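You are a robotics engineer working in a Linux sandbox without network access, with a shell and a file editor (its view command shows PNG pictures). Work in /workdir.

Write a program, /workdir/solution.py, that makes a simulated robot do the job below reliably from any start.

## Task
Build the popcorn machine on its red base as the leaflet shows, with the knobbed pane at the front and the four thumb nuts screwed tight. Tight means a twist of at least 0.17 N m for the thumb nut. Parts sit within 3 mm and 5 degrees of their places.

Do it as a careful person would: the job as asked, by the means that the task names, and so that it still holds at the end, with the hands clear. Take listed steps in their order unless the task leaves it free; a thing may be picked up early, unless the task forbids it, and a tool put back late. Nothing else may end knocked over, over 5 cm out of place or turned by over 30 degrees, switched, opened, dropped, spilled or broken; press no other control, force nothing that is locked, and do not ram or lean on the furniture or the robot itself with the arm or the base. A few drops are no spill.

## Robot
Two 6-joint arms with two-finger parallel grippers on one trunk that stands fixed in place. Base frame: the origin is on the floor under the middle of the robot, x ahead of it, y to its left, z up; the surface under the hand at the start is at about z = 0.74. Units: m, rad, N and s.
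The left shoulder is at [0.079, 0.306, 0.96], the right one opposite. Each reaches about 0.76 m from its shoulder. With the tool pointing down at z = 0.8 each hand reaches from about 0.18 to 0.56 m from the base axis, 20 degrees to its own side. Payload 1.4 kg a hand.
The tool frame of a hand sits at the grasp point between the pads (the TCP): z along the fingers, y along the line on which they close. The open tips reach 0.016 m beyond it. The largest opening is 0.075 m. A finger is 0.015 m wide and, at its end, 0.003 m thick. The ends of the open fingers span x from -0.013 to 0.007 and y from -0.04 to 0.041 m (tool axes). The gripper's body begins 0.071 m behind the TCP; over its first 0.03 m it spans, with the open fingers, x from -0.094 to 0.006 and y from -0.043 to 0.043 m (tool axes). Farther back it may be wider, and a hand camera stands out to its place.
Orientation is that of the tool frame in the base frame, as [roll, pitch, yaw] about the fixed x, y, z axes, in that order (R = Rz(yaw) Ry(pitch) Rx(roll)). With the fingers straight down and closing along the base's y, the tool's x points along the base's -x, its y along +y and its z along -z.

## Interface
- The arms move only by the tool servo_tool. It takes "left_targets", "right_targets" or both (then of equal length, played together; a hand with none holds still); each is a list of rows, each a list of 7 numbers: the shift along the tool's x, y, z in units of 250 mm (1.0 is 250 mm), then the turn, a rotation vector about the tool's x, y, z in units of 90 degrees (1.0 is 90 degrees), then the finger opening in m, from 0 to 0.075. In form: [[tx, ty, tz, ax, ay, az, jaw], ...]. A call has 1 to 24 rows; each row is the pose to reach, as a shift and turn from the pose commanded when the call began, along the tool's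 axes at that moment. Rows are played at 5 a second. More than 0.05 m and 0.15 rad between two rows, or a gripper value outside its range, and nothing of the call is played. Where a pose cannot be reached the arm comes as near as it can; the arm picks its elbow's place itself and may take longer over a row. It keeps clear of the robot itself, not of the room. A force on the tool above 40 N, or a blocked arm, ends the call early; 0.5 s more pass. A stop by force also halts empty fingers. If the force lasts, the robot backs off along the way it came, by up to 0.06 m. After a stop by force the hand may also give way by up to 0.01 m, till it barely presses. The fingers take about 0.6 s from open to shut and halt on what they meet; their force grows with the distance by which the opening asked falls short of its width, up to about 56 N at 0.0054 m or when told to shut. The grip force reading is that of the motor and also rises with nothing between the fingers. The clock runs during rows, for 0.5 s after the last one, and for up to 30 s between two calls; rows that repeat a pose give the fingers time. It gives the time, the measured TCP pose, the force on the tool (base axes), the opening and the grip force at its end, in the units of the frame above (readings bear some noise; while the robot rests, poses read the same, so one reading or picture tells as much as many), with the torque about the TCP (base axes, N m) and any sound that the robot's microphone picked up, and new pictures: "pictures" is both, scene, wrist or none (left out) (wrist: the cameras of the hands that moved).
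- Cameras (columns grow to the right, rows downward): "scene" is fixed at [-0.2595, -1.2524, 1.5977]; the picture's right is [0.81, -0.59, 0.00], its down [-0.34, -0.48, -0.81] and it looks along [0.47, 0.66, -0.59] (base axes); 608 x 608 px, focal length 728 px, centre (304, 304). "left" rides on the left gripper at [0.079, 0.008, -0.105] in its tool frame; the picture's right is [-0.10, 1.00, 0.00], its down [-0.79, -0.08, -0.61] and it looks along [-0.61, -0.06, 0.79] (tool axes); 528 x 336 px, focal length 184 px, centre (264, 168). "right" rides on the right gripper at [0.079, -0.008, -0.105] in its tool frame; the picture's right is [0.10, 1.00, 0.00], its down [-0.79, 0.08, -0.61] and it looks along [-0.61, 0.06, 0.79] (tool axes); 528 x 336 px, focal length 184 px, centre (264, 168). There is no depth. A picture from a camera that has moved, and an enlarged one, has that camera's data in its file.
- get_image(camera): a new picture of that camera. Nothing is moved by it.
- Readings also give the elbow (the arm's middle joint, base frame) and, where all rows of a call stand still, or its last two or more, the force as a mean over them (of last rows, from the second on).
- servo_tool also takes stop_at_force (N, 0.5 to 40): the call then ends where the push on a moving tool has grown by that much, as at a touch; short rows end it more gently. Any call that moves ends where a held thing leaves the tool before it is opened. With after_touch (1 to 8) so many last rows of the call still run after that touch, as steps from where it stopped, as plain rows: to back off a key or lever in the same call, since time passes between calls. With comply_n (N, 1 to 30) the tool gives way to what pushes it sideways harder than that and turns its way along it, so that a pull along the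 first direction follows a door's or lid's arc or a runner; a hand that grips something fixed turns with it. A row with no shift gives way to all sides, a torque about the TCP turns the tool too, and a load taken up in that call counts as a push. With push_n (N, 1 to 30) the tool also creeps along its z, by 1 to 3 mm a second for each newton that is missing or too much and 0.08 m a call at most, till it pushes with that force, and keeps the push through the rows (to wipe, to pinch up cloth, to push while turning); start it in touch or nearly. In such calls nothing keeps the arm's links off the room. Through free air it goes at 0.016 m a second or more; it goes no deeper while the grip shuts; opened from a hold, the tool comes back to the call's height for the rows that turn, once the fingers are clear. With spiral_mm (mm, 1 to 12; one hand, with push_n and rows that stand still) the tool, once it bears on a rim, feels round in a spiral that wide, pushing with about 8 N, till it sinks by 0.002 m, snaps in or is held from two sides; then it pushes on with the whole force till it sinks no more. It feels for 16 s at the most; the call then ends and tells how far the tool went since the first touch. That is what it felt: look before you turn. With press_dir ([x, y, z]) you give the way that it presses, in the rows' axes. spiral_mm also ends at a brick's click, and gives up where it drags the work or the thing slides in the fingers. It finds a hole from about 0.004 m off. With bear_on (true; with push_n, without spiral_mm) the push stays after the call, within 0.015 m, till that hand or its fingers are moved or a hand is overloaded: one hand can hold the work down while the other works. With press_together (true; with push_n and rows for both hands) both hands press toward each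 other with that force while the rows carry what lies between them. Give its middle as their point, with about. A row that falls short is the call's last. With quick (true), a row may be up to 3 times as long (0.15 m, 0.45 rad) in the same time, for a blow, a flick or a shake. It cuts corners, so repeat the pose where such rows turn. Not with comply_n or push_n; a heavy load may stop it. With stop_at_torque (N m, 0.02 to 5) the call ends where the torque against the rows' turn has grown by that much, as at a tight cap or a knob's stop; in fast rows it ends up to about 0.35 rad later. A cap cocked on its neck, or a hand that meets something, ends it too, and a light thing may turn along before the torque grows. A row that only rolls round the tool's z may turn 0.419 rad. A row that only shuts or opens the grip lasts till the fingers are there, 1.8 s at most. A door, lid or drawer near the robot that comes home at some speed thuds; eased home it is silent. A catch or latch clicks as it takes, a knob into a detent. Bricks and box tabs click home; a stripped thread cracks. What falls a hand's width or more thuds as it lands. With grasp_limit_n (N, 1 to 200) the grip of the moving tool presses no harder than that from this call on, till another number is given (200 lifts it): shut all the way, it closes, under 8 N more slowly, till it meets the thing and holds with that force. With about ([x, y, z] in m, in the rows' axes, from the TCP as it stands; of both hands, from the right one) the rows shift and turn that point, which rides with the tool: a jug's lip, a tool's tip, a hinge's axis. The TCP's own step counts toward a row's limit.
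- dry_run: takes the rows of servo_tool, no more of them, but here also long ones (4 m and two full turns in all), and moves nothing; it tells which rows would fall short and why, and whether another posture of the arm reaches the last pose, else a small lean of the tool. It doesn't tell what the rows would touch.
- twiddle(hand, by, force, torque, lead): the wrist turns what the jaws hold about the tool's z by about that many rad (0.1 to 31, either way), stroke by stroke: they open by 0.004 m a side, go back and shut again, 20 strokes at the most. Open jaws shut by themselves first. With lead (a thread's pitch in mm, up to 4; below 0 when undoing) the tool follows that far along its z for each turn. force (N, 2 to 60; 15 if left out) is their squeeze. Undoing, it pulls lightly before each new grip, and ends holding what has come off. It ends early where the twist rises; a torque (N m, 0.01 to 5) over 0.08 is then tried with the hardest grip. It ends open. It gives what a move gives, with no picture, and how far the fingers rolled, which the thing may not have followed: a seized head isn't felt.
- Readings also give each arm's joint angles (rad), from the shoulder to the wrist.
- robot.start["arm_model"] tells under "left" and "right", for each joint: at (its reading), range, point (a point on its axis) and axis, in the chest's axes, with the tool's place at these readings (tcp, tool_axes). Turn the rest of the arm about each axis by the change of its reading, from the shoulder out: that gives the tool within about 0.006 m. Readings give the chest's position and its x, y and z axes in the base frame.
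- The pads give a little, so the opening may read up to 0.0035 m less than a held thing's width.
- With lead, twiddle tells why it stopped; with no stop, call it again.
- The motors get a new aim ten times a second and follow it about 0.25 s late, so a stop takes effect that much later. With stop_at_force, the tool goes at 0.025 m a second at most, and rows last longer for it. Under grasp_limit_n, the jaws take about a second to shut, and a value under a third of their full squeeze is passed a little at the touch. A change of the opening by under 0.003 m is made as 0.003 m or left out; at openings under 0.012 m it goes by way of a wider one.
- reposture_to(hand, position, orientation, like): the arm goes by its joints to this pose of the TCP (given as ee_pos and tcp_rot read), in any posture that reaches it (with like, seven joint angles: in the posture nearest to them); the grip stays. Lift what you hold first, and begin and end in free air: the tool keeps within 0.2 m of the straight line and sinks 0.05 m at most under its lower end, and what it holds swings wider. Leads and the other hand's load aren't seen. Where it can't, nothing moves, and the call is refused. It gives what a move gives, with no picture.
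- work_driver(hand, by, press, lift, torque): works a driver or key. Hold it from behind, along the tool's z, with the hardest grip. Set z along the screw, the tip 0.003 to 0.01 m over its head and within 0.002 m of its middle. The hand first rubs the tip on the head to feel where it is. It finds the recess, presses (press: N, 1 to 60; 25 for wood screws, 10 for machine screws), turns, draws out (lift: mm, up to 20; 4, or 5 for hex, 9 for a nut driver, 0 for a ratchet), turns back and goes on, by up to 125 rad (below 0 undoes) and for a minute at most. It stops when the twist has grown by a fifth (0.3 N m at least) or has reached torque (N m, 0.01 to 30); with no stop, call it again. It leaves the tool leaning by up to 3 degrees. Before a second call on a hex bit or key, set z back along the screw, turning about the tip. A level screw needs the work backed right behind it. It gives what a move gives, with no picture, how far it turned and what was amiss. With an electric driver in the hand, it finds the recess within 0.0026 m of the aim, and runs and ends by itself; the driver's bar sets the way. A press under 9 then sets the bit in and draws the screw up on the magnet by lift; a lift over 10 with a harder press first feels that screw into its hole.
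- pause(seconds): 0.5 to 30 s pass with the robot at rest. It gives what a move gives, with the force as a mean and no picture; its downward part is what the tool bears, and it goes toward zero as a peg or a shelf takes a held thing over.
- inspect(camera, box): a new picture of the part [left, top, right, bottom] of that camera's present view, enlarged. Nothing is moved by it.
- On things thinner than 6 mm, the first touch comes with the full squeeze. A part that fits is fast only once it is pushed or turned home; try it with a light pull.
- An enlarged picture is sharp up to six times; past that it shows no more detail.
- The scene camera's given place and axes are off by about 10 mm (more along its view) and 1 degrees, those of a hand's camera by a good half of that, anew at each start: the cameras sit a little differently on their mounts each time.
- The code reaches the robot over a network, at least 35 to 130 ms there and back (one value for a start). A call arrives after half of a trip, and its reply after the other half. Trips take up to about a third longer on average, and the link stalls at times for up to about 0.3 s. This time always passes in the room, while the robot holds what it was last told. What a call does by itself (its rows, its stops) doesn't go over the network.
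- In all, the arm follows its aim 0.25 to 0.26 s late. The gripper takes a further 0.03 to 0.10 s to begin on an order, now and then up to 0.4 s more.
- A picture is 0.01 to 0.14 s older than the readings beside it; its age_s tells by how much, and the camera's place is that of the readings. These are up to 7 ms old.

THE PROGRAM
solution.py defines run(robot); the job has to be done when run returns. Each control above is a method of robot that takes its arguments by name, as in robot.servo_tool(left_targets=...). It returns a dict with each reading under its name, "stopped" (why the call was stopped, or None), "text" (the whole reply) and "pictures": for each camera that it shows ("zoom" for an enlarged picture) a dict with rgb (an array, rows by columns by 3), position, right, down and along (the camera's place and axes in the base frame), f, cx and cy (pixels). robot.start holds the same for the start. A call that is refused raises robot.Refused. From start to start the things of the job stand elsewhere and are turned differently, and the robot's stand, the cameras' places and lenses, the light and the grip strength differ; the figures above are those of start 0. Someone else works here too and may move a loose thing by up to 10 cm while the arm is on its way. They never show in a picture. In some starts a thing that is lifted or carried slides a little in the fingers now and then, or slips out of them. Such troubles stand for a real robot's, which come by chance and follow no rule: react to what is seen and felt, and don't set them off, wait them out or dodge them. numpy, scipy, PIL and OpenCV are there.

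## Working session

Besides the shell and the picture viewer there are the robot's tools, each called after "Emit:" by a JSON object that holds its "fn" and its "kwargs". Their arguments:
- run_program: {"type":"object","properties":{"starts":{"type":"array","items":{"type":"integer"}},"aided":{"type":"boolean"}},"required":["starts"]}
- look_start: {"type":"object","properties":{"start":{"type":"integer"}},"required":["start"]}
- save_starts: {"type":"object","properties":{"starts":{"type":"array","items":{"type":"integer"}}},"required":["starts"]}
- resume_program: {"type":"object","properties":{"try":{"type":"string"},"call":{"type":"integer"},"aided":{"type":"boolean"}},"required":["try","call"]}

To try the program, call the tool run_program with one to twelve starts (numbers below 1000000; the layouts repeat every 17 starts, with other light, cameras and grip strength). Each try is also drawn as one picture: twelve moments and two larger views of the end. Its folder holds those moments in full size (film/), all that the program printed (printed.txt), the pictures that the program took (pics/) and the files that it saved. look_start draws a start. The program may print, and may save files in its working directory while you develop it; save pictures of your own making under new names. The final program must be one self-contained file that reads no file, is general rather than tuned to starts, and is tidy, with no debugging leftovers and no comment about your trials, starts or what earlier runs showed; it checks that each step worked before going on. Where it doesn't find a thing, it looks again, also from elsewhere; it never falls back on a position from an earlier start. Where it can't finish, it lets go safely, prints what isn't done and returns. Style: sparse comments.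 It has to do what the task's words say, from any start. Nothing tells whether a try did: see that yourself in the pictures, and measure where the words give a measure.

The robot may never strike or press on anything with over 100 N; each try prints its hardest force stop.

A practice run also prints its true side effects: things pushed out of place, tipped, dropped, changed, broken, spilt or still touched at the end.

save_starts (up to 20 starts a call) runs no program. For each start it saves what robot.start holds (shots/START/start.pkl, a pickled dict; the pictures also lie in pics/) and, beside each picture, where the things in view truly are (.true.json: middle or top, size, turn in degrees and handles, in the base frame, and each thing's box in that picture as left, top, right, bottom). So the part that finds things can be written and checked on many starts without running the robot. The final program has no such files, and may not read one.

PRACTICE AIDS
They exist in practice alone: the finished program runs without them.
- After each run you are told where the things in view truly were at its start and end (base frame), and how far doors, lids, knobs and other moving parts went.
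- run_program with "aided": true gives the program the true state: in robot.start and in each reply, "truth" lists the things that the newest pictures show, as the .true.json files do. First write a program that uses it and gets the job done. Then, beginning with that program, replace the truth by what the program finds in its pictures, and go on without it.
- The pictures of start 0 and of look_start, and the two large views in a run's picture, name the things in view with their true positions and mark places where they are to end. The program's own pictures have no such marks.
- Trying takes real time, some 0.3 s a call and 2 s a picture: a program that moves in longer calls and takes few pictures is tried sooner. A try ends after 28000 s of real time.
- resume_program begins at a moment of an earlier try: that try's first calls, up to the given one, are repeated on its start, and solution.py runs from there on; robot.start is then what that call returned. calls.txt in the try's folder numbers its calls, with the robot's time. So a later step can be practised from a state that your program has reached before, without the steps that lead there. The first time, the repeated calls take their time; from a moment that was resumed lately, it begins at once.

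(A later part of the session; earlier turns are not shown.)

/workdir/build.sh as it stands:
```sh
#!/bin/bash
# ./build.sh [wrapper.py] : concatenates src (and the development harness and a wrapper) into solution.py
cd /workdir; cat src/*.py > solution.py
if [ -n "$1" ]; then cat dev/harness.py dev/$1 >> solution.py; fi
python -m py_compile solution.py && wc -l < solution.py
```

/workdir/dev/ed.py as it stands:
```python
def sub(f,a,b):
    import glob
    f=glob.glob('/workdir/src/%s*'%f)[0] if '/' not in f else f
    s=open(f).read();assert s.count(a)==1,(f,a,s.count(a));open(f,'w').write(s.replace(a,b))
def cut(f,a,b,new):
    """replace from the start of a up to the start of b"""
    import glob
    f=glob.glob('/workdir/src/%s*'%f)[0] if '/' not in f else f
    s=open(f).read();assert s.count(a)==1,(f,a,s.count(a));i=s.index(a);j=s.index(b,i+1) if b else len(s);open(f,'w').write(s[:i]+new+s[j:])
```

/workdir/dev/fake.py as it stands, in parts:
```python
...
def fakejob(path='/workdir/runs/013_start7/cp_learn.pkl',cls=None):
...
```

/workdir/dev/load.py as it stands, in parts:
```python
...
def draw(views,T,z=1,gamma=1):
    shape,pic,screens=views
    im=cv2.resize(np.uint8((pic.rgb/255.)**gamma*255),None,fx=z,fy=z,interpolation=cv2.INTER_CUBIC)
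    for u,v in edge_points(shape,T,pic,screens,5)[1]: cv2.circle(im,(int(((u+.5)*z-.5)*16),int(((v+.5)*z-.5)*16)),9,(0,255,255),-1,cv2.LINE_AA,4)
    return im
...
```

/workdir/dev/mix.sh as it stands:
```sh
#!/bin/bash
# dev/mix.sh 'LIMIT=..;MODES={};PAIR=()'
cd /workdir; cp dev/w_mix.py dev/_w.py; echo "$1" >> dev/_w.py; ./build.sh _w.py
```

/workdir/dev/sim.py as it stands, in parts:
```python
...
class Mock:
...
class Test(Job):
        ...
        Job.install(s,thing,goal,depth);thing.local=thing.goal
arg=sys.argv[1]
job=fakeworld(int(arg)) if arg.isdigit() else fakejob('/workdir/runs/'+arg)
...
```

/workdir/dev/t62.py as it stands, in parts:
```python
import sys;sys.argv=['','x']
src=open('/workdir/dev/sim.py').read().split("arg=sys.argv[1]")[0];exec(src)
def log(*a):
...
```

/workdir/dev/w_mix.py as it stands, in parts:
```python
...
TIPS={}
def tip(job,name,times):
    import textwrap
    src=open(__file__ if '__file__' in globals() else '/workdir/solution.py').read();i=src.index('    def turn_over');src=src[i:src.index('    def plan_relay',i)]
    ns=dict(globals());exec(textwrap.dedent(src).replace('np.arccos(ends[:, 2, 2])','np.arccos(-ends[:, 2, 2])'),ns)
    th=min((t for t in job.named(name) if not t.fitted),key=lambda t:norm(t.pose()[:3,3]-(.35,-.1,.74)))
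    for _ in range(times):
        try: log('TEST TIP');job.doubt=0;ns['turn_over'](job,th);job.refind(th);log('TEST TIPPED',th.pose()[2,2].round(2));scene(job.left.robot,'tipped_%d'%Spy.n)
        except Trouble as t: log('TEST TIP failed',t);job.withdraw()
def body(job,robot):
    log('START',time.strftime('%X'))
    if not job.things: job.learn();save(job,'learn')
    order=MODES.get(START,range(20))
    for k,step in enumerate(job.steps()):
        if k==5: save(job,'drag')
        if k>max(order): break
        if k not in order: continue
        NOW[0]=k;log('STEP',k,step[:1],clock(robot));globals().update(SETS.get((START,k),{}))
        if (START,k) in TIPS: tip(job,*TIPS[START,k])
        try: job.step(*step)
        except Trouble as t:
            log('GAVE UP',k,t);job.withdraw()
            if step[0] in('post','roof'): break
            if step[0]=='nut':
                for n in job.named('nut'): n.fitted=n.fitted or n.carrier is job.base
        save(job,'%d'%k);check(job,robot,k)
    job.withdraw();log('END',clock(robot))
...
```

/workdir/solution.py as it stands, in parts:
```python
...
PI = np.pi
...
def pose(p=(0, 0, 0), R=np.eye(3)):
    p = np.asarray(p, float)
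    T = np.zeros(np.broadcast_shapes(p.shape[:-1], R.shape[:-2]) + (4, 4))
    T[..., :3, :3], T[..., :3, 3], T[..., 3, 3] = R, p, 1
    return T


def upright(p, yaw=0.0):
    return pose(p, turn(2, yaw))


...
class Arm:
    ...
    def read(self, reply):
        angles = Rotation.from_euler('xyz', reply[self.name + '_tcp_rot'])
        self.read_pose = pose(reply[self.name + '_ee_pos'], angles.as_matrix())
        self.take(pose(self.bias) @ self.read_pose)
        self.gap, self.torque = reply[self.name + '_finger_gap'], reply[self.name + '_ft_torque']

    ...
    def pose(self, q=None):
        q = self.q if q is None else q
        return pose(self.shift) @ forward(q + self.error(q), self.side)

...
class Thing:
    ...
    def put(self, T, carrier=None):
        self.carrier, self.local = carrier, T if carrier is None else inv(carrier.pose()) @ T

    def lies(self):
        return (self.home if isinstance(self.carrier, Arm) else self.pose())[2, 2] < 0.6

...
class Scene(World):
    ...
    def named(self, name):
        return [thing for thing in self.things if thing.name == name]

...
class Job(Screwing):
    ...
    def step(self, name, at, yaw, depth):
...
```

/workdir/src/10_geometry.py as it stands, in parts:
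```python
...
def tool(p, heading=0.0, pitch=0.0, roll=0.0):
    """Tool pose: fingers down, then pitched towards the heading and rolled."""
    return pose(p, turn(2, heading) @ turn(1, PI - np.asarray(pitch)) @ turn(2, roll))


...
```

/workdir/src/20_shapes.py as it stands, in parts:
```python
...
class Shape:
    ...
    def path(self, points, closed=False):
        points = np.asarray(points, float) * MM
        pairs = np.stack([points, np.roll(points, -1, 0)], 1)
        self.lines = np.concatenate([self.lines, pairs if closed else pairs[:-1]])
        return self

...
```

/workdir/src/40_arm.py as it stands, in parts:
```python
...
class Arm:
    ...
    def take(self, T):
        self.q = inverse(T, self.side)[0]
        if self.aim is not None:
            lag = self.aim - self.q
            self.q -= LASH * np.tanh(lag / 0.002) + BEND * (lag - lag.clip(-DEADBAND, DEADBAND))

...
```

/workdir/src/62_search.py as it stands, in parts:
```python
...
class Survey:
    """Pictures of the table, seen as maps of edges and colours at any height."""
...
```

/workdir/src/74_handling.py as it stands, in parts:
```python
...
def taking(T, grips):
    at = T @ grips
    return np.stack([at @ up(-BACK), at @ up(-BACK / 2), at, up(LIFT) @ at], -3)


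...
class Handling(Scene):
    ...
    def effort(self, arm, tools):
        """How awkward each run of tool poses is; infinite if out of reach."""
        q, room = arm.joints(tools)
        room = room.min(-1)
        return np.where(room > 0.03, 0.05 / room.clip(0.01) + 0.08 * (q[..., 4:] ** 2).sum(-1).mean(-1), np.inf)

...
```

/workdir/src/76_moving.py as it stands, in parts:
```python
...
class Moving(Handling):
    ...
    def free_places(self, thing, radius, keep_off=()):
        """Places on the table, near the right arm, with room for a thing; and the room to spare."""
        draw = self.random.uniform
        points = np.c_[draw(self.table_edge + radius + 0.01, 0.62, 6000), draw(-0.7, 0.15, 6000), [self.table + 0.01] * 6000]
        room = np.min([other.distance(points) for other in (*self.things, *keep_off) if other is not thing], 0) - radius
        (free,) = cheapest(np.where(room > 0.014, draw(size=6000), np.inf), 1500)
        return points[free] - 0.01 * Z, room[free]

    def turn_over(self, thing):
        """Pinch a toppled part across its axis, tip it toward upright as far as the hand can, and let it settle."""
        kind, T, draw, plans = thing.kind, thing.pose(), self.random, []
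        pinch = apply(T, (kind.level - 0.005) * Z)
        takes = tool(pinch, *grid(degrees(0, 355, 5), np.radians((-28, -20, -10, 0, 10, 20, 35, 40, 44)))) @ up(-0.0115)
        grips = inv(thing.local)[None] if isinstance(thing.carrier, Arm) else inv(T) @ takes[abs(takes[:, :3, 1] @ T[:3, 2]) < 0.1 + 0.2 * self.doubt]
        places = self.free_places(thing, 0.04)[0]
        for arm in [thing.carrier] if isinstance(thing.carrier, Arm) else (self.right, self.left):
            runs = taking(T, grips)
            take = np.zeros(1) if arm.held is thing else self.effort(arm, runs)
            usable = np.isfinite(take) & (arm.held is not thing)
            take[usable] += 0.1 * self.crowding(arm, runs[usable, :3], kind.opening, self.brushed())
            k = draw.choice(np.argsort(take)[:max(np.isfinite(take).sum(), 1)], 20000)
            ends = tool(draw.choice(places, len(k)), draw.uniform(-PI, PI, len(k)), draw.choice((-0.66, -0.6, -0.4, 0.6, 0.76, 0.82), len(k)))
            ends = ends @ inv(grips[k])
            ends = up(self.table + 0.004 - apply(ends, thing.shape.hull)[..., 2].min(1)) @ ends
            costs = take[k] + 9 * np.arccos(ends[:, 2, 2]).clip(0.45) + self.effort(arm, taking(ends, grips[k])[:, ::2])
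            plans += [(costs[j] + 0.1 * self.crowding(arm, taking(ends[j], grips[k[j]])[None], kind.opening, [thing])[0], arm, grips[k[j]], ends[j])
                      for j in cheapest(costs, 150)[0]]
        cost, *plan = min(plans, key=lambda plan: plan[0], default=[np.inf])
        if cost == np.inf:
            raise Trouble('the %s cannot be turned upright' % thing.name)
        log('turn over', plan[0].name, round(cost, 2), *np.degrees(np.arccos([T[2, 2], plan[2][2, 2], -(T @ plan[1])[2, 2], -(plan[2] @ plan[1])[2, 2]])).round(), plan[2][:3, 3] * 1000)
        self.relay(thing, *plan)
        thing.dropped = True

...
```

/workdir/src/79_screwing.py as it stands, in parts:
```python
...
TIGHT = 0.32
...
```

```bash
cd /workdir && dev/mix.sh 'LIMIT=160;MODES={};SETS={};DROP={};TIPS={(35,14):("nut",1),(37,15):("nut",2),(38,18):("cup",1),(25,17):("nut",2)}' && cat > dev/t63.py <<'P'
import sys;sys.argv=['','x']
exec(open('/workdir/dev/sim.py').read().split("arg=sys.argv[1]")[0])
def log(*a):
    if str(a[0]).split()[0] in('turn','TEST','PROBE','TROUBLE'): print('   ',*a)
def scene(*a): pass
w=open('/workdir/dev/w_mix.py').read();exec(w[w.index('TIPS={}'):w.index('def body')].replace("__file__ if '__file__' in globals() else ",""))
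job=fakejob('/workdir/runs/033_start0/cp_13.pkl');job.__class__=Test;m=Mock(job);job.mates=[];job.doubt=0
def refind(s,th):
    if th.dropped: th.put(upright((*th.pose()[:2,3],s.table),np.arctan2(th.pose()[1,2],th.pose()[0,2])+PI/2)@th.kind.falls[int(th.pose()[2,2]<-.5)] if th.pose()[2,2]<.45 else upright((*th.pose()[:2,3],s.table),0));th.dropped=False
Test.refind=refind
tip(job,'nut',2);tip(job,'cup',1)
for t in job.things: t.fitted=t.fitted or t.name=='nut' and not t.lies()
job.step('nut',(80,65,138),0,9);print('done')
Job.refind(job,job.named('cup')[0])
P
python dev/t63.py 2>&1 | tail -22; grep -n "__file__" solution.py | cut -c1-80
```

```text
2476
    TEST TIP
    turn over right 15.88 0.0 82.0 44.0 38.0 [ 369.7 -250.5  754.2]
    TEST TIPPED 0.0
    TEST TIP
    turn over right 12.99 90.0 100.0 28.0 38.0 [ 317.7 -249.4  757.3]
    TEST TIPPED 0.0
    TEST TIP
    turn over left 16.64 0.0 78.0 44.0 34.0 [ 387.2 -132.6  764.3]
    TEST TIPPED 0.39
    turn over right 4.3 90.0 23.0 20.0 47.0 [ 585.3 -207.2  746.1]
    TROUBLE the nut is not where it was persist>install>install>fetch:59
      PROBE [0.9 0.7 6. ]
done
2451:    src=open(__file__ if '__file__' in globals() else '/workdir/solution.py
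```

```bash
cd /workdir && python - <<'P'
import sys;sys.path.insert(0,'dev')
from ed import *
sub('76',"places = self.free_places(thing, 0.04)[0]","places, room = self.free_places(thing, 0.02)")
sub('76','''            ends = tool(draw.choice(places, len(k)), draw.uniform(-PI, PI, len(k)), draw.choice((-0.66, -0.6, -0.4, 0.6, 0.76, 0.82), len(k)))
''','''            at = draw.integers(len(places), size=len(k))
            ends = tool(places[at], draw.uniform(-PI, PI, len(k)), draw.choice((-0.66, -0.6, -0.4, 0.6, 0.76, 0.82), len(k)))
''')
sub('76',"costs = take[k] + 9 * np.arccos(ends[:, 2, 2]).clip(0.45) + self.effort(arm, taking(ends, grips[k])[:, ::2])","costs = take[k] + 9 * np.arccos(ends[:, 2, 2]).clip(0.45) + 0.07 / room[at] + self.effort(arm, taking(ends, grips[k])[:, ::2])")
P
dev/mix.sh 'LIMIT=160;MODES={};SETS={};DROP={};TIPS={(35,14):("nut",1),(37,15):("nut",2),(38,18):("cup",1),(25,17):("nut",2)}'; python dev/t63.py 2>&1 | tail -16
```

```text
2477
    TEST TIP
    turn over right 16.33 0.0 82.0 44.0 38.0 [ 256.3 -689.6  754.2]
    TEST TIPPED 0.0
    TEST TIP
    turn over right 4.84 90.0 156.0 20.0 47.0 [ 466.6 -666.2  760.7]
    TEST TIPPED -1.0
    TEST TIP
    turn over right 17.13 0.0 75.0 28.0 47.0 [ 280.  -730.6  763.6]
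    TEST TIPPED 0.39
    turn over right 16.99 180.0 98.0 44.0 38.0 [ 560.8 -261.7  756.7]
    TROUBLE the nut is not where it was persist>install>install>fetch:59
    turn over right 6.89 90.0 34.0 10.0 47.0 [ 527.8 -613.3  747.4]
    TROUBLE the nut is not where it was persist>install>install>fetch:59
      PROBE [0.3 0.3 6. ]
done
```

```bash
cd /workdir && tail -5 solution.py && grep -n "^LIMIT\|^TIPS\|^MODES\|^SETS\|^DROP" solution.py && python -c "import ast;ast.parse(open('solution.py').read())" && wc -l solution.py src/*.py && ls
```

```text
                for n in job.named('nut'): n.fitted=n.fitted or n.carrier is job.base
        save(job,'%d'%k);check(job,robot,k)
    job.withdraw();log('END',clock(robot))
run=guarded(None,body)
LIMIT=160;MODES={};SETS={};DROP={};TIPS={(35,14):("nut",1),(37,15):("nut",2),(38,18):("cup",1),(25,17):("nut",2)}
2443:SETS={};DROP={};NOW=[0];_pick=Job.pick
2449:TIPS={}
2477:LIMIT=160;MODES={};SETS={};DROP={};TIPS={(35,14):("nut",1),(37,15):("nut",2),(38,18):("cup",1),(25,17):("nut",2)}
  2477 solution.py
   177 src/10_geometry.py
   255 src/20_shapes.py
   186 src/30_vision.py
   184 src/40_arm.py
   136 src/50_world.py
    52 src/60_survey.py
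   102 src/62_search.py
    94 src/64_kinds.py
   169 src/70_scene.py
   198 src/74_handling.py
   300 src/76_moving.py
   208 src/78_assembly.py
   106 src/79_screwing.py
   189 src/80_job.py
  4833 total
__pycache__
build.sh
dev
pics
runs
shots
solution.py
src
src_bak5
src_bak6
src_bak7
src_bak8
src_bak9
start0
tmp
```

Emit:
{"fn": "run_program", "kwargs": {"starts": [35,37,38,23,25,26,27,28,29,30,31,32], "aided": true}}

```text
start 35: the program ran to its end; ended at 3166 s after 1778 calls; force stops 0; side effects: none; picture: runs/034_start35/film.png
truly, at the start (base frame, m): popcorn machine base middle [0.485, -0.112, 0.792], turned 149.0 degrees; steel pan middle [0.335, -0.521, 0.75], turned 7.0 degrees; heater ring middle [0.303, -0.344, 0.751], turned -150.0 degrees; popping pot middle [0.589, -0.314, 0.764], turned -160.0 degrees; brass stirrer middle [0.299, -0.143, 0.757], turned -88.0 degrees; popping pot lid middle [0.442, -0.314, 0.755], turned -61.0 degrees; corner post middle [0.39, 0.255, 0.833], turned -90.0 degrees; corner post middle [0.45, 0.255, 0.833], turned -90.0 degrees; corner post middle [0.51, 0.255, 0.833], turned -90.0 degrees; corner post middle [0.57, 0.255, 0.833], turned -90.0 degrees; wide pane middle [0.58, 0.1, 0.809], turned -90.0 degrees; narrow pane middle [0.53, 0.1, 0.809], turned -90.0 degrees; narrow pane middle [0.48, 0.1, 0.809], turned -90.0 degrees; serving pane middle [0.424, 0.1, 0.809], turned -90.0 degrees; machine roof middle [0.552, -0.49, 0.754], turned -174.0 degrees; popcorn sign middle [0.38, 0.1, 0.784], turned -90.0 degrees
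truly, at the end (base frame, m): popcorn machine base middle [0.386, -0.139, 0.792], turned 159.0 degrees; steel pan middle [0.385, -0.143, 0.796], turned -21.0 degrees; heater ring middle [0.386, -0.142, 0.8], turned -96.0 degrees; popping pot middle [0.385, -0.143, 0.835], turned -131.0 degrees; brass stirrer middle [0.387, -0.151, 0.832], turned -79.0 degrees; popping pot lid middle [0.385, -0.143, 0.868], turned -8.0 degrees; corner post middle [0.483, -0.11, 0.849], turned 158.0 degrees; corner post middle [0.437, -0.231, 0.849], turned 158.0 degrees; corner post middle [0.333, -0.053, 0.849], turned -112.0 degrees; corner post middle [0.287, -0.175, 0.849], turned -112.0 degrees; wide pane middle [0.362, -0.203, 0.854], turned 160.0 degrees; narrow pane middle [0.311, -0.114, 0.854], turned -111.0 degrees; narrow pane middle [0.46, -0.171, 0.854], turned -111.0 degrees; serving pane middle [0.41, -0.076, 0.854], turned 160.0 degrees; machine roof middle [0.385, -0.144, 0.934], turned 160.0 degrees; popcorn sign middle [0.388, -0.134, 0.964], turned 160.0 degrees
Looking again: the post rack was not found

start 37: the program ran to its end; ended at 4418 s after 3072 calls; force stops 0; side effects: none; picture: runs/034_start37/film.png
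truly, at the start (base frame, m): popcorn machine base middle [0.391, -0.186, 0.792], turned -86.0 degrees; steel pan middle [0.285, -0.609, 0.75], turned -4.0 degrees; heater ring middle [0.268, -0.445, 0.751], turned -123.0 degrees; popping pot middle [0.573, -0.282, 0.764], turned -110.0 degrees; brass stirrer middle [0.234, -0.349, 0.757], turned 13.0 degrees; popping pot lid middle [0.375, -0.355, 0.755], turned -90.0 degrees; corner post middle [0.34, 0.205, 0.833], turned -90.0 degrees; corner post middle [0.4, 0.205, 0.833], turned -90.0 degrees; corner post middle [0.46, 0.205, 0.833], turned -90.0 degrees; corner post middle [0.52, 0.205, 0.833], turned -90.0 degrees; wide pane middle [0.53, 0.05, 0.809], turned -90.0 degrees; narrow pane middle [0.48, 0.05, 0.809], turned -90.0 degrees; narrow pane middle [0.43, 0.05, 0.809], turned -90.0 degrees; serving pane middle [0.374, 0.05, 0.809], turned -90.0 degrees; machine roof middle [0.502, -0.547, 0.754], turned 65.0 degrees; popcorn sign middle [0.33, 0.05, 0.784], turned -90.0 degrees
truly, at the end (base frame, m): popcorn machine base middle [0.427, -0.232, 0.792], turned -119.0 degrees; steel pan middle [0.431, -0.234, 0.796], turned 60.0 degrees; popping pot middle [0.43, -0.233, 0.835], turned -131.0 degrees; popping pot lid middle [0.43, -0.232, 0.868], turned -90.0 degrees; corner post middle [0.526, -0.196, 0.849], turned 149.0 degrees; corner post middle [0.413, -0.132, 0.849], turned -119.0 degrees; corner post middle [0.447, -0.335, 0.849], turned 151.0 degrees; corner post middle [0.334, -0.272, 0.849], turned 61.0 degrees; wide pane middle [0.486, -0.266, 0.854], turned -120.0 degrees; narrow pane middle [0.39, -0.303, 0.854], turned 151.0 degrees; narrow pane middle [0.469, -0.164, 0.854],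 turned 151.0 degrees; serving pane middle [0.368, -0.199, 0.854], turned -119.0 degrees; machine roof middle [0.43, -0.233, 0.934], turned -119.0 degrees; popcorn sign middle [0.422, -0.229, 0.964], turned -119.0 degrees; kernel cup middle [0.46, -0.25, 0.931], turned -14.0 degrees; thumb nut middle [0.23, 0.067, 0.748], turned 6.0 degrees

start 38: the program ran to its end; ended at 3121 s after 1793 calls; force stops 0; side effects: none; picture: runs/034_start38/film.png
truly, at the start (base frame, m): popcorn machine base middle [0.503, -0.163, 0.792], turned -96.0 degrees; steel pan middle [0.323, -0.629, 0.75], turned -106.0 degrees; heater ring middle [0.371, -0.458, 0.751], turned 147.0 degrees; popping pot middle [0.591, -0.363, 0.764], turned 174.0 degrees; brass stirrer middle [0.31, -0.366, 0.757], turned -7.0 degrees; popping pot lid middle [0.448, -0.352, 0.755], turned -86.0 degrees; corner post middle [0.39, 0.205, 0.833], turned -90.0 degrees; corner post middle [0.45, 0.205, 0.833], turned -90.0 degrees; corner post middle [0.51, 0.205, 0.833], turned -90.0 degrees; corner post middle [0.57, 0.205, 0.833], turned -90.0 degrees; wide pane middle [0.58, 0.05, 0.809], turned -90.0 degrees; narrow pane middle [0.53, 0.05, 0.809], turned -90.0 degrees; narrow pane middle [0.48, 0.05, 0.809], turned -90.0 degrees; serving pane middle [0.424, 0.05, 0.809], turned -90.0 degrees; machine roof middle [0.512, -0.578, 0.754], turned 88.0 degrees; popcorn sign middle [0.38, 0.05, 0.784], turned -90.0 degrees
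truly, at the end (base frame, m):

start 23: the program ran to its end; ended at 2982 s after 1714 calls; force stops 0; side effects: none; picture: runs/034_start23/film.png
truly, at the start (base frame, m): popcorn machine base middle [0.515, -0.104, 0.792], turned -92.0 degrees; steel pan middle [0.324, -0.539, 0.75], turned -106.0 degrees; heater ring middle [0.292, -0.371, 0.751], turned -111.0 degrees; popping pot middle [0.547, -0.319, 0.764], turned 93.0 degrees; brass stirrer middle [0.297, -0.248, 0.757], turned -103.0 degrees; popping pot lid middle [0.427, -0.282, 0.755], turned -74.0 degrees; corner post middle [0.39, 0.255, 0.833], turned -90.0 degrees; corner post middle [0.45, 0.255, 0.833], turned -90.0 degrees; corner post middle [0.51, 0.255, 0.833], turned -90.0 degrees; corner post middle [0.57, 0.255, 0.833], turned -90.0 degrees; wide pane middle [0.58, 0.1, 0.809], turned -90.0 degrees; narrow pane middle [0.53, 0.1, 0.809], turned -90.0 degrees; narrow pane middle [0.48, 0.1, 0.809], turned -90.0 degrees; serving pane middle [0.424, 0.1, 0.809], turned -90.0 degrees; machine roof middle [0.547, -0.558, 0.754], turned -57.0 degrees; popcorn sign middle [0.38, 0.1, 0.784], turned -90.0 degrees
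truly, at the end (base frame, m): popcorn machine base middle [0.414, -0.369, 0.792], turned -145.0 degrees; steel pan middle [0.417, -0.372, 0.796], turned 35.0 degrees; popping pot middle [0.416, -0.372, 0.835], turned 64.0 degrees; brass stirrer middle [0.409, -0.377, 0.832], turned -143.0 degrees; popping pot lid middle [0.417, -0.373, 0.868], turned -116.0 degrees; corner post middle [0.519, -0.379, 0.849], turned 124.0 degrees; corner post middle [0.444, -0.273, 0.849], turned -146.0 degrees; corner post middle [0.388, -0.471, 0.849], turned 124.0 degrees; corner post middle [0.313, -0.365, 0.849], turned 124.0 degrees; wide pane middle [0.453, -0.425, 0.854], turned -145.0 degrees; narrow pane middle [0.35, -0.418, 0.854], turned 126.0 degrees; narrow pane middle [0.481, -0.326, 0.854], turned 126.0 degrees; serving pane middle [0.374, -0.314, 0.854], turned -145.0 degrees; machine roof middle [0.415, -0.371, 0.934], turned -145.0 degrees; popcorn sign middle [0.41, -0.362, 0.964], turned -145.0 degrees; kernel cup middle [0.436, -0.399, 0.931], turned 11.0 degrees

start 25: the program ran to its end; ended at 3238 s after 2016 calls; force stops 0; side effects: none; picture: runs/034_start25/film.png
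truly, at the start (base frame, m): popcorn machine base middle [0.461, -0.157, 0.792], turned -95.0 degrees; steel pan middle [0.316, -0.551, 0.75], turned 26.0 degrees; heater ring middle [0.293, -0.421, 0.751], turned -131.0 degrees; popping pot middle [0.621, -0.37, 0.764], turned -101.0 degrees; brass stirrer middle [0.297, -0.337, 0.757], turned 87.0 degrees; popping pot lid middle [0.46, -0.372, 0.755], turned -64.0 degrees; corner post middle [0.39, 0.205, 0.833], turned -90.0 degrees; corner post middle [0.45, 0.205, 0.833], turned -90.0 degrees; corner post middle [0.51, 0.205, 0.833], turned -90.0 degrees; corner post middle [0.57, 0.205, 0.833], turned -90.0 degrees; wide pane middle [0.58, 0.05, 0.809], turned -90.0 degrees; narrow pane middle [0.53, 0.05, 0.809], turned -90.0 degrees; narrow pane middle [0.48, 0.05, 0.809], turned -90.0 degrees; serving pane middle [0.424, 0.05, 0.809], turned -90.0 degrees; machine roof middle [0.521, -0.605, 0.754], turned 77.0 degrees; popcorn sign middle [0.38, 0.05, 0.784], turned -90.0 degrees
truly, at the end (base frame, m): popcorn machine base middle [0.434, -0.307, 0.792], turned -134.0 degrees; steel pan middle [0.436, -0.309, 0.796], turned 46.0 degrees; popping pot middle [0.437, -0.31, 0.835], turned -93.0 degrees; popping pot lid middle [0.438, -0.311, 0.868], turned -64.0 degrees; corner post middle [0.539, -0.298, 0.849], turned -136.0 degrees; corner post middle [0.446, -0.207, 0.849], turned -136.0 degrees; corner post middle [0.427, -0.412, 0.849], turned 134.0 degrees; corner post middle [0.334, -0.321, 0.849], turned 136.0 degrees; wide pane middle [0.483, -0.354, 0.854], turned -134.0 degrees; narrow pane middle [0.381, -0.367, 0.854], turned 136.0 degrees; narrow pane middle [0.493, -0.252, 0.854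], turned 136.0 degrees; serving pane middle [0.386, -0.259, 0.854], turned -134.0 degrees; machine roof middle [0.437, -0.311, 0.934], turned -134.0 degrees; popcorn sign middle [0.43, -0.303, 0.964], turned -134.0 degrees; kernel cup middle [0.464, -0.335, 0.931], turned 31.0 degrees; thumb nut middle [0.259, -0.619, 0.753], turned -53.0 degrees

start 26: the program ran to its end; ended at 3289 s after 1787 calls; force stops 0; side effects: none; picture: runs/034_start26/film.png
truly, at the start (base frame, m): popcorn machine base middle [0.46, -0.162, 0.792], turned -87.0 degrees; steel pan middle [0.33, -0.543, 0.75], turned -21.0 degrees; heater ring middle [0.284, -0.401, 0.751], turned -80.0 degrees; popping pot middle [0.651, -0.191, 0.764], turned 141.0 degrees; brass stirrer middle [0.307, -0.312, 0.757], turned 45.0 degrees; popping pot lid middle [0.425, -0.346, 0.755], turned -90.0 degrees; corner post middle [0.39, 0.205, 0.833], turned -90.0 degrees; corner post middle [0.45, 0.205, 0.833], turned -90.0 degrees; corner post middle [0.51, 0.205, 0.833], turned -90.0 degrees; corner post middle [0.57, 0.205, 0.833], turned -90.0 degrees; wide pane middle [0.58, 0.05, 0.809], turned -90.0 degrees; narrow pane middle [0.53, 0.05, 0.809], turned -90.0 degrees; narrow pane middle [0.48, 0.05, 0.809], turned -90.0 degrees; serving pane middle [0.424, 0.05, 0.809], turned -90.0 degrees; machine roof middle [0.556, -0.542, 0.754], turned -69.0 degrees; popcorn sign middle [0.38, 0.05, 0.784], turned -90.0 degrees
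truly, at the end (base frame, m): popcorn machine base middle [0.414, -0.35, 0.792], turned -148.0 degrees; steel pan middle [0.417, -0.352, 0.796], turned 32.0 degrees; popping pot middle [0.416, -0.353, 0.835], turned -9.0 degrees; popping pot lid middle [0.417, -0.354, 0.868], turned -129.0 degrees; corner post middle [0.518, -0.365, 0.849], turned -149.0 degrees; corner post middle [0.383, -0.45, 0.849], turned 122.0 degrees; corner post middle [0.313, -0.34, 0.849], turned -149.0 degrees; wide pane middle [0.45, -0.408, 0.854], turned -148.0 degrees; narrow pane middle [0.348, -0.395, 0.854], turned 123.0 degrees; narrow pane middle [0.484, -0.31, 0.854], turned 123.0 degrees; serving pane middle [0.378, -0.293, 0.854], turned -148.0 degrees; machine roof middle [0.416, -0.353, 0.934], turned -148.0 degrees; popcorn sign middle [0.412, -0.344, 0.964], turned -148.0 degrees; kernel cup middle [0.434, -0.383, 0.931], turned -143.0 degrees; thumb nut middle [0.313, -0.34, 0.936], turned 10.0 degrees; thumb nut middle [0.383, -0.45, 0.936], turned -25.0 degrees

start 27: the program ran to its end; ended at 2990 s after 1607 calls; force stops 0; side effects: none; picture: runs/034_start27/film.png
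truly, at the start (base frame, m): popcorn machine base middle [0.474, -0.117, 0.792], turned -91.0 degrees; steel pan middle [0.339, -0.581, 0.75], turned -117.0 degrees; heater ring middle [0.296, -0.354, 0.751], turned 156.0 degrees; popping pot middle [0.575, -0.336, 0.764], turned -34.0 degrees; brass stirrer middle [0.653, -0.116, 0.757], turned 52.0 degrees; popping pot lid middle [0.441, -0.345, 0.755], turned -83.0 degrees; corner post middle [0.39, 0.255, 0.833], turned -90.0 degrees; corner post middle [0.45, 0.255, 0.833], turned -90.0 degrees; corner post middle [0.51, 0.255, 0.833], turned -90.0 degrees; corner post middle [0.57, 0.255, 0.833], turned -90.0 degrees; wide pane middle [0.58, 0.1, 0.809], turned -90.0 degrees; narrow pane middle [0.53, 0.1, 0.809], turned -90.0 degrees; narrow pane middle [0.48, 0.1, 0.809], turned -90.0 degrees; serving pane middle [0.424, 0.1, 0.809], turned -90.0 degrees; machine roof middle [0.577, -0.572, 0.754], turned 104.0 degrees; popcorn sign middle [0.38, 0.1, 0.784], turned -90.0 degrees
truly, at the end (base frame, m): popcorn machine base middle [0.424, -0.328, 0.792], turned -142.0 degrees; steel pan middle [0.425, -0.33, 0.796], turned 38.0 degrees; popping pot middle [0.426, -0.332, 0.835], turned -65.0 degrees; brass stirrer middle [0.434, -0.334, 0.832], turned -20.0 degrees; popping pot lid middle [0.426, -0.332, 0.868], turned -91.0 degrees; corner post middle [0.529, -0.333, 0.849], turned -144.0 degrees; corner post middle [0.449, -0.23, 0.849], turned -143.0 degrees; corner post middle [0.402, -0.431, 0.849], turned 127.0 degrees; corner post middle [0.323, -0.329, 0.849], turned 127.0 degrees; wide pane middle [0.465, -0.382, 0.854], turned -142.0 degrees; narrow pane middle [0.363, -0.38, 0.854],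 turned 128.0 degrees; narrow pane middle [0.488, -0.282, 0.854], turned 128.0 degrees; serving pane middle [0.382, -0.275, 0.854], turned -142.0 degrees; machine roof middle [0.427, -0.331, 0.934], turned -142.0 degrees; popcorn sign middle [0.421, -0.323, 0.964], turned -142.0 degrees; kernel cup middle [0.45, -0.361, 0.931], turned -9.0 degrees

start 28: the program ran to its end; ended at 3064 s after 1722 calls; force stops 24, the hardest at 40 N; side effects: none; picture: runs/034_start28/film.png
truly, at the start (base frame, m): popcorn machine base middle [0.514, -0.107, 0.792], turned -93.0 degrees; steel pan middle [0.381, -0.529, 0.75], turned 104.0 degrees; heater ring middle [0.369, -0.36, 0.751], turned 92.0 degrees; popping pot middle [0.635, -0.365, 0.764], turned -20.0 degrees; brass stirrer middle [0.359, -0.25, 0.757], turned -88.0 degrees; popping pot lid middle [0.464, -0.371, 0.755], turned 84.0 degrees; corner post middle [0.44, 0.255, 0.833], turned -90.0 degrees; corner post middle [0.5, 0.255, 0.833], turned -90.0 degrees; corner post middle [0.56, 0.255, 0.833], turned -90.0 degrees; corner post middle [0.62, 0.255, 0.833], turned -90.0 degrees; wide pane middle [0.63, 0.1, 0.809], turned -90.0 degrees; narrow pane middle [0.58, 0.1, 0.809], turned -90.0 degrees; narrow pane middle [0.53, 0.1, 0.809], turned -90.0 degrees; serving pane middle [0.474, 0.1, 0.809], turned -90.0 degrees; machine roof middle [0.584, -0.548, 0.754], turned 0.0 degrees; popcorn sign middle [0.43, 0.1, 0.784], turned -90.0 degrees
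truly, at the end (base frame, m): popcorn machine base middle [0.385, -0.405, 0.792], turned -144.0 degrees; steel pan middle [0.387, -0.406, 0.796], turned -144.0 degrees; heater ring middle [0.387, -0.406, 0.8], turned 84.0 degrees; popping pot middle [0.387, -0.408, 0.835], turned -53.0 degrees; brass stirrer middle [0.381, -0.412, 0.832], turned -143.0 degrees; popping pot lid middle [0.388, -0.408, 0.868], turned 59.0 degrees; corner post middle [0.361, -0.506, 0.849], turned 126.0 degrees; corner post middle [0.413, -0.307, 0.849], turned -145.0 degrees; corner post middle [0.284, -0.402, 0.849], turned 126.0 degrees; wide pane middle [0.63, 0.104, 0.821], turned -90.0 degrees; narrow pane middle [0.323, -0.455, 0.854], turned 127.0 degrees; narrow pane middle [0.451, -0.359, 0.854], turned 127.0 degrees; serving pane middle [0.345, -0.35, 0.854], turned -143.0 degrees; machine roof middle [0.386, -0.407, 0.934], turned -143.0 degrees; popcorn sign middle [0.38, -0.399, 0.964], turned -143.0 degrees; kernel cup middle [0.407, -0.434, 0.931], turned -58.0 degrees

start 29: the program ran to its end; ended at 1008 s after 647 calls; force stops 0; side effects: none; picture: runs/034_start29/film.png
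truly, at the start (base frame, m): popcorn machine base middle [0.577, -0.175, 0.792], turned -75.0 degrees; steel pan middle [0.387, -0.547, 0.75], turned -127.0 degrees; heater ring middle [0.366, -0.096, 0.751], turned 161.0 degrees; popping pot middle [0.642, -0.387, 0.764], turned -58.0 degrees; brass stirrer middle [0.348, -0.388, 0.757], turned -27.0 degrees; popping pot lid middle [0.45, -0.371, 0.755], turned -91.0 degrees; corner post middle [0.44, 0.205, 0.833], turned -90.0 degrees; corner post middle [0.5, 0.205, 0.833], turned -90.0 degrees; corner post middle [0.56, 0.205, 0.833], turned -90.0 degrees; corner post middle [0.62, 0.205, 0.833], turned -90.0 degrees; wide pane middle [0.63, 0.05, 0.809], turned -90.0 degrees; narrow pane middle [0.58, 0.05, 0.809], turned -90.0 degrees; narrow pane middle [0.53, 0.05, 0.809], turned -90.0 degrees; serving pane middle [0.474, 0.05, 0.809], turned -90.0 degrees; machine roof middle [0.6, -0.586, 0.754], turned 10.0 degrees; popcorn sign middle [0.43, 0.05, 0.784], turned -90.0 degrees
truly, at the end (base frame, m): popcorn machine base middle [0.385, -0.437, 0.792], turned -67.0 degrees; steel pan middle [0.389, -0.436, 0.796], turned -67.0 degrees; heater ring middle [0.389, -0.435, 0.8], turned 154.0 degrees; popping pot middle [0.388, -0.435, 0.835], turned -44.0 degrees; popping pot lid middle [0.388, -0.434, 0.868], turned -57.0 degrees; corner post middle [0.48, -0.483, 0.849], turned 113.0 degrees; corner post middle [0.36, -0.535, 0.849], turned 113.0 degrees; corner post middle [0.416, -0.337, 0.849], turned -156.0 degrees; corner post middle [0.408, -0.074, 0.75], turned -138.0 degrees; wide pane middle [0.63, 0.05, 0.809], turned -90.0 degrees; narrow pane middle [0.58, 0.05, 0.809], turned -90.0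 degrees; narrow pane middle [0.53, 0.05, 0.809], turned -90.0 degrees; serving pane middle [0.474, 0.05, 0.809], turned -90.0 degrees; machine roof middle [0.6, -0.586, 0.754], turned 10.0 degrees; popcorn sign middle [0.43, 0.05, 0.784], turned -90.0 degrees; kernel cup middle [0.342, -0.113, 0.761], turned 17.0 degrees

start 30: the program ran to its end; ended at 2979 s after 1659 calls; force stops 0; side effects: none; picture: runs/034_start30/film.png
truly, at the start (base frame, m): popcorn machine base middle [0.544, -0.102, 0.792], turned 9.0 degrees; steel pan middle [0.312, -0.499, 0.75], turned -50.0 degrees; heater ring middle [0.32, -0.176, 0.751], turned -118.0 degrees; popping pot middle [0.605, -0.274, 0.764], turned 96.0 degrees; brass stirrer middle [0.307, -0.302, 0.757], turned 28.0 degrees; popping pot lid middle [0.479, -0.295, 0.755], turned -94.0 degrees; corner post middle [0.39, 0.255, 0.833], turned -90.0 degrees; corner post middle [0.45, 0.255, 0.833], turned -90.0 degrees; corner post middle [0.51, 0.255, 0.833], turned -90.0 degrees; corner post middle [0.57, 0.255, 0.833], turned -90.0 degrees; wide pane middle [0.58, 0.1, 0.809], turned -90.0 degrees; narrow pane middle [0.53, 0.1, 0.809], turned -90.0 degrees; narrow pane middle [0.48, 0.1, 0.809], turned -90.0 degrees; serving pane middle [0.424, 0.1, 0.809], turned -90.0 degrees; machine roof middle [0.54, -0.525, 0.754], turned 133.0 degrees; popcorn sign middle [0.38, 0.1, 0.784], turned -90.0 degrees
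truly, at the end (base frame, m): popcorn machine base middle [0.399, -0.335, 0.792], turned 36.0 degrees; steel pan middle [0.397, -0.332, 0.796], turned 36.0 degrees; popping pot middle [0.398, -0.332, 0.835], turned 140.0 degrees; popping pot lid middle [0.398, -0.333, 0.868], turned -44.0 degrees; corner post middle [0.5, -0.338, 0.849], turned 124.0 degrees; corner post middle [0.424, -0.233, 0.849], turned -146.0 degrees; corner post middle [0.371, -0.431, 0.849], turned 125.0 degrees; corner post middle [0.294, -0.326, 0.849], turned -146.0 degrees; wide pane middle [0.359, -0.28, 0.854], turned -144.0 degrees; narrow pane middle [0.332, -0.379, 0.854], turned 126.0 degrees; narrow pane middle [0.462, -0.285, 0.854], turned 126.0 degrees; serving pane middle [0.439, -0.39, 0.854], turned 36.0 degrees; machine roof middle [0.398, -0.332, 0.934], turned 36.0 degrees; popcorn sign middle [0.405, -0.342, 0.964], turned 36.0 degrees; kernel cup middle [0.376, -0.303, 0.931], turned -136.0 degrees; thumb nut middle [0.294, -0.326, 0.936], turned -56.0 degrees

start 31: the program ran to its end; ended at 4224 s after 2729 calls; force stops 0; side effects: none; picture: runs/034_start31/film.png
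truly, at the start (base frame, m): popcorn machine base middle [0.514, -0.173, 0.792], turned -75.0 degrees; steel pan middle [0.334, -0.637, 0.75], turned -73.0 degrees; heater ring middle [0.309, -0.462, 0.751], turned -2.0 degrees; popping pot middle [0.547, -0.381, 0.764], turned -88.0 degrees; brass stirrer middle [0.317, -0.126, 0.757], turned -84.0 degrees; popping pot lid middle [0.339, -0.335, 0.755], turned -86.0 degrees; corner post middle [0.39, 0.205, 0.833], turned -90.0 degrees; corner post middle [0.45, 0.205, 0.833], turned -90.0 degrees; corner post middle [0.51, 0.205, 0.833], turned -90.0 degrees; corner post middle [0.57, 0.205, 0.833], turned -90.0 degrees; wide pane middle [0.58, 0.05, 0.809], turned -90.0 degrees; narrow pane middle [0.53, 0.05, 0.809], turned -90.0 degrees; narrow pane middle [0.48, 0.05, 0.809], turned -90.0 degrees; serving pane middle [0.424, 0.05, 0.809], turned -90.0 degrees; machine roof middle [0.541, -0.587, 0.754], turned -165.0 degrees; popcorn sign middle [0.38, 0.05, 0.784], turned -90.0 degrees
truly, at the end (base frame, m): popcorn machine base middle [0.422, -0.391, 0.792], turned -60.0 degrees; steel pan middle [0.424, -0.39, 0.796], turned -61.0 degrees; heater ring middle [0.425, -0.389, 0.8], turned 58.0 degrees; popping pot middle [0.425, -0.389, 0.835], turned -64.0 degrees; popping pot lid middle [0.425, -0.389, 0.868], turned -56.0 degrees; corner post middle [0.521, -0.427, 0.849], turned 118.0 degrees; corner post middle [0.408, -0.491, 0.849], turned 119.0 degrees; corner post middle [0.442, -0.288, 0.849], turned -152.0 degrees; corner post middle [0.329, -0.352, 0.849], turned -152.0 degrees; wide pane middle [0.481, -0.358, 0.854], turned 120.0 degrees; narrow pane middle [0.386, -0.32, 0.854],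 turned -150.0 degrees; narrow pane middle [0.465, -0.459, 0.854], turned -150.0 degrees; serving pane middle [0.363, -0.425, 0.854], turned -60.0 degrees; machine roof middle [0.426, -0.39, 0.934], turned -60.0 degrees; popcorn sign middle [0.401, 0.134, 0.769], turned -90.0 degrees; kernel cup middle [0.456, -0.372, 0.931], turned -94.0 degrees
Looking again: the post rack was not found

start 32: the program ran to its end; ended at 2717 s after 1501 calls; force stops 0; side effects: none; picture: runs/034_start32/film.png
truly, at the start (base frame, m): popcorn machine base middle [0.467, -0.21, 0.792], turned -98.0 degrees; steel pan middle [0.313, -0.636, 0.75], turned -149.0 degrees; heater ring middle [0.289, -0.413, 0.751], turned 112.0 degrees; popping pot middle [0.569, -0.392, 0.764], turned -72.0 degrees; brass stirrer middle [0.312, -0.162, 0.757], turned -98.0 degrees; popping pot lid middle [0.427, -0.428, 0.755], turned -56.0 degrees; corner post middle [0.39, 0.155, 0.833], turned -90.0 degrees; corner post middle [0.45, 0.155, 0.833], turned -90.0 degrees; corner post middle [0.51, 0.155, 0.833], turned -90.0 degrees; corner post middle [0.57, 0.155, 0.833], turned -90.0 degrees; wide pane middle [0.58, 0.0, 0.809], turned -90.0 degrees; narrow pane middle [0.53, 0.0, 0.809], turned -90.0 degrees; narrow pane middle [0.48, 0.0, 0.809], turned -90.0 degrees; serving pane middle [0.424, 0.0, 0.809], turned -90.0 degrees; machine roof middle [0.512, -0.616, 0.754], turned -92.0 degrees; popcorn sign middle [0.38, 0.0, 0.784], turned -90.0 degrees
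truly, at the end (base frame, m): popcorn machine base middle [0.395, -0.362, 0.792], turned -144.0 degrees; steel pan middle [0.396, -0.363, 0.796], turned -144.0 degrees; popping pot middle [0.398, -0.364, 0.835], turned -102.0 degrees; brass stirrer middle [0.391, -0.37, 0.832], turned -141.0 degrees; popping pot lid middle [0.398, -0.365, 0.868], turned -79.0 degrees; corner post middle [0.5, -0.37, 0.849], turned -146.0 degrees; corner post middle [0.424, -0.265, 0.849], turned -146.0 degrees; corner post middle [0.37, -0.464, 0.849], turned 125.0 degrees; corner post middle [0.294, -0.359, 0.849], turned 125.0 degrees; wide pane middle [0.435, -0.417, 0.854], turned -144.0 degrees; narrow pane middle [0.332, -0.411, 0.854], turned 126.0 degrees; narrow pane middle [0.462, -0.317, 0.854], turned 126.0 degrees; serving pane middle [0.355, -0.306, 0.855], turned -144.0 degrees; machine roof middle [0.398, -0.365, 0.934], turned -144.0 degrees; popcorn sign middle [0.392, -0.358, 0.964], turned -144.0 degrees; kernel cup middle [0.418, -0.393, 0.931], turned -58.0 degrees
```

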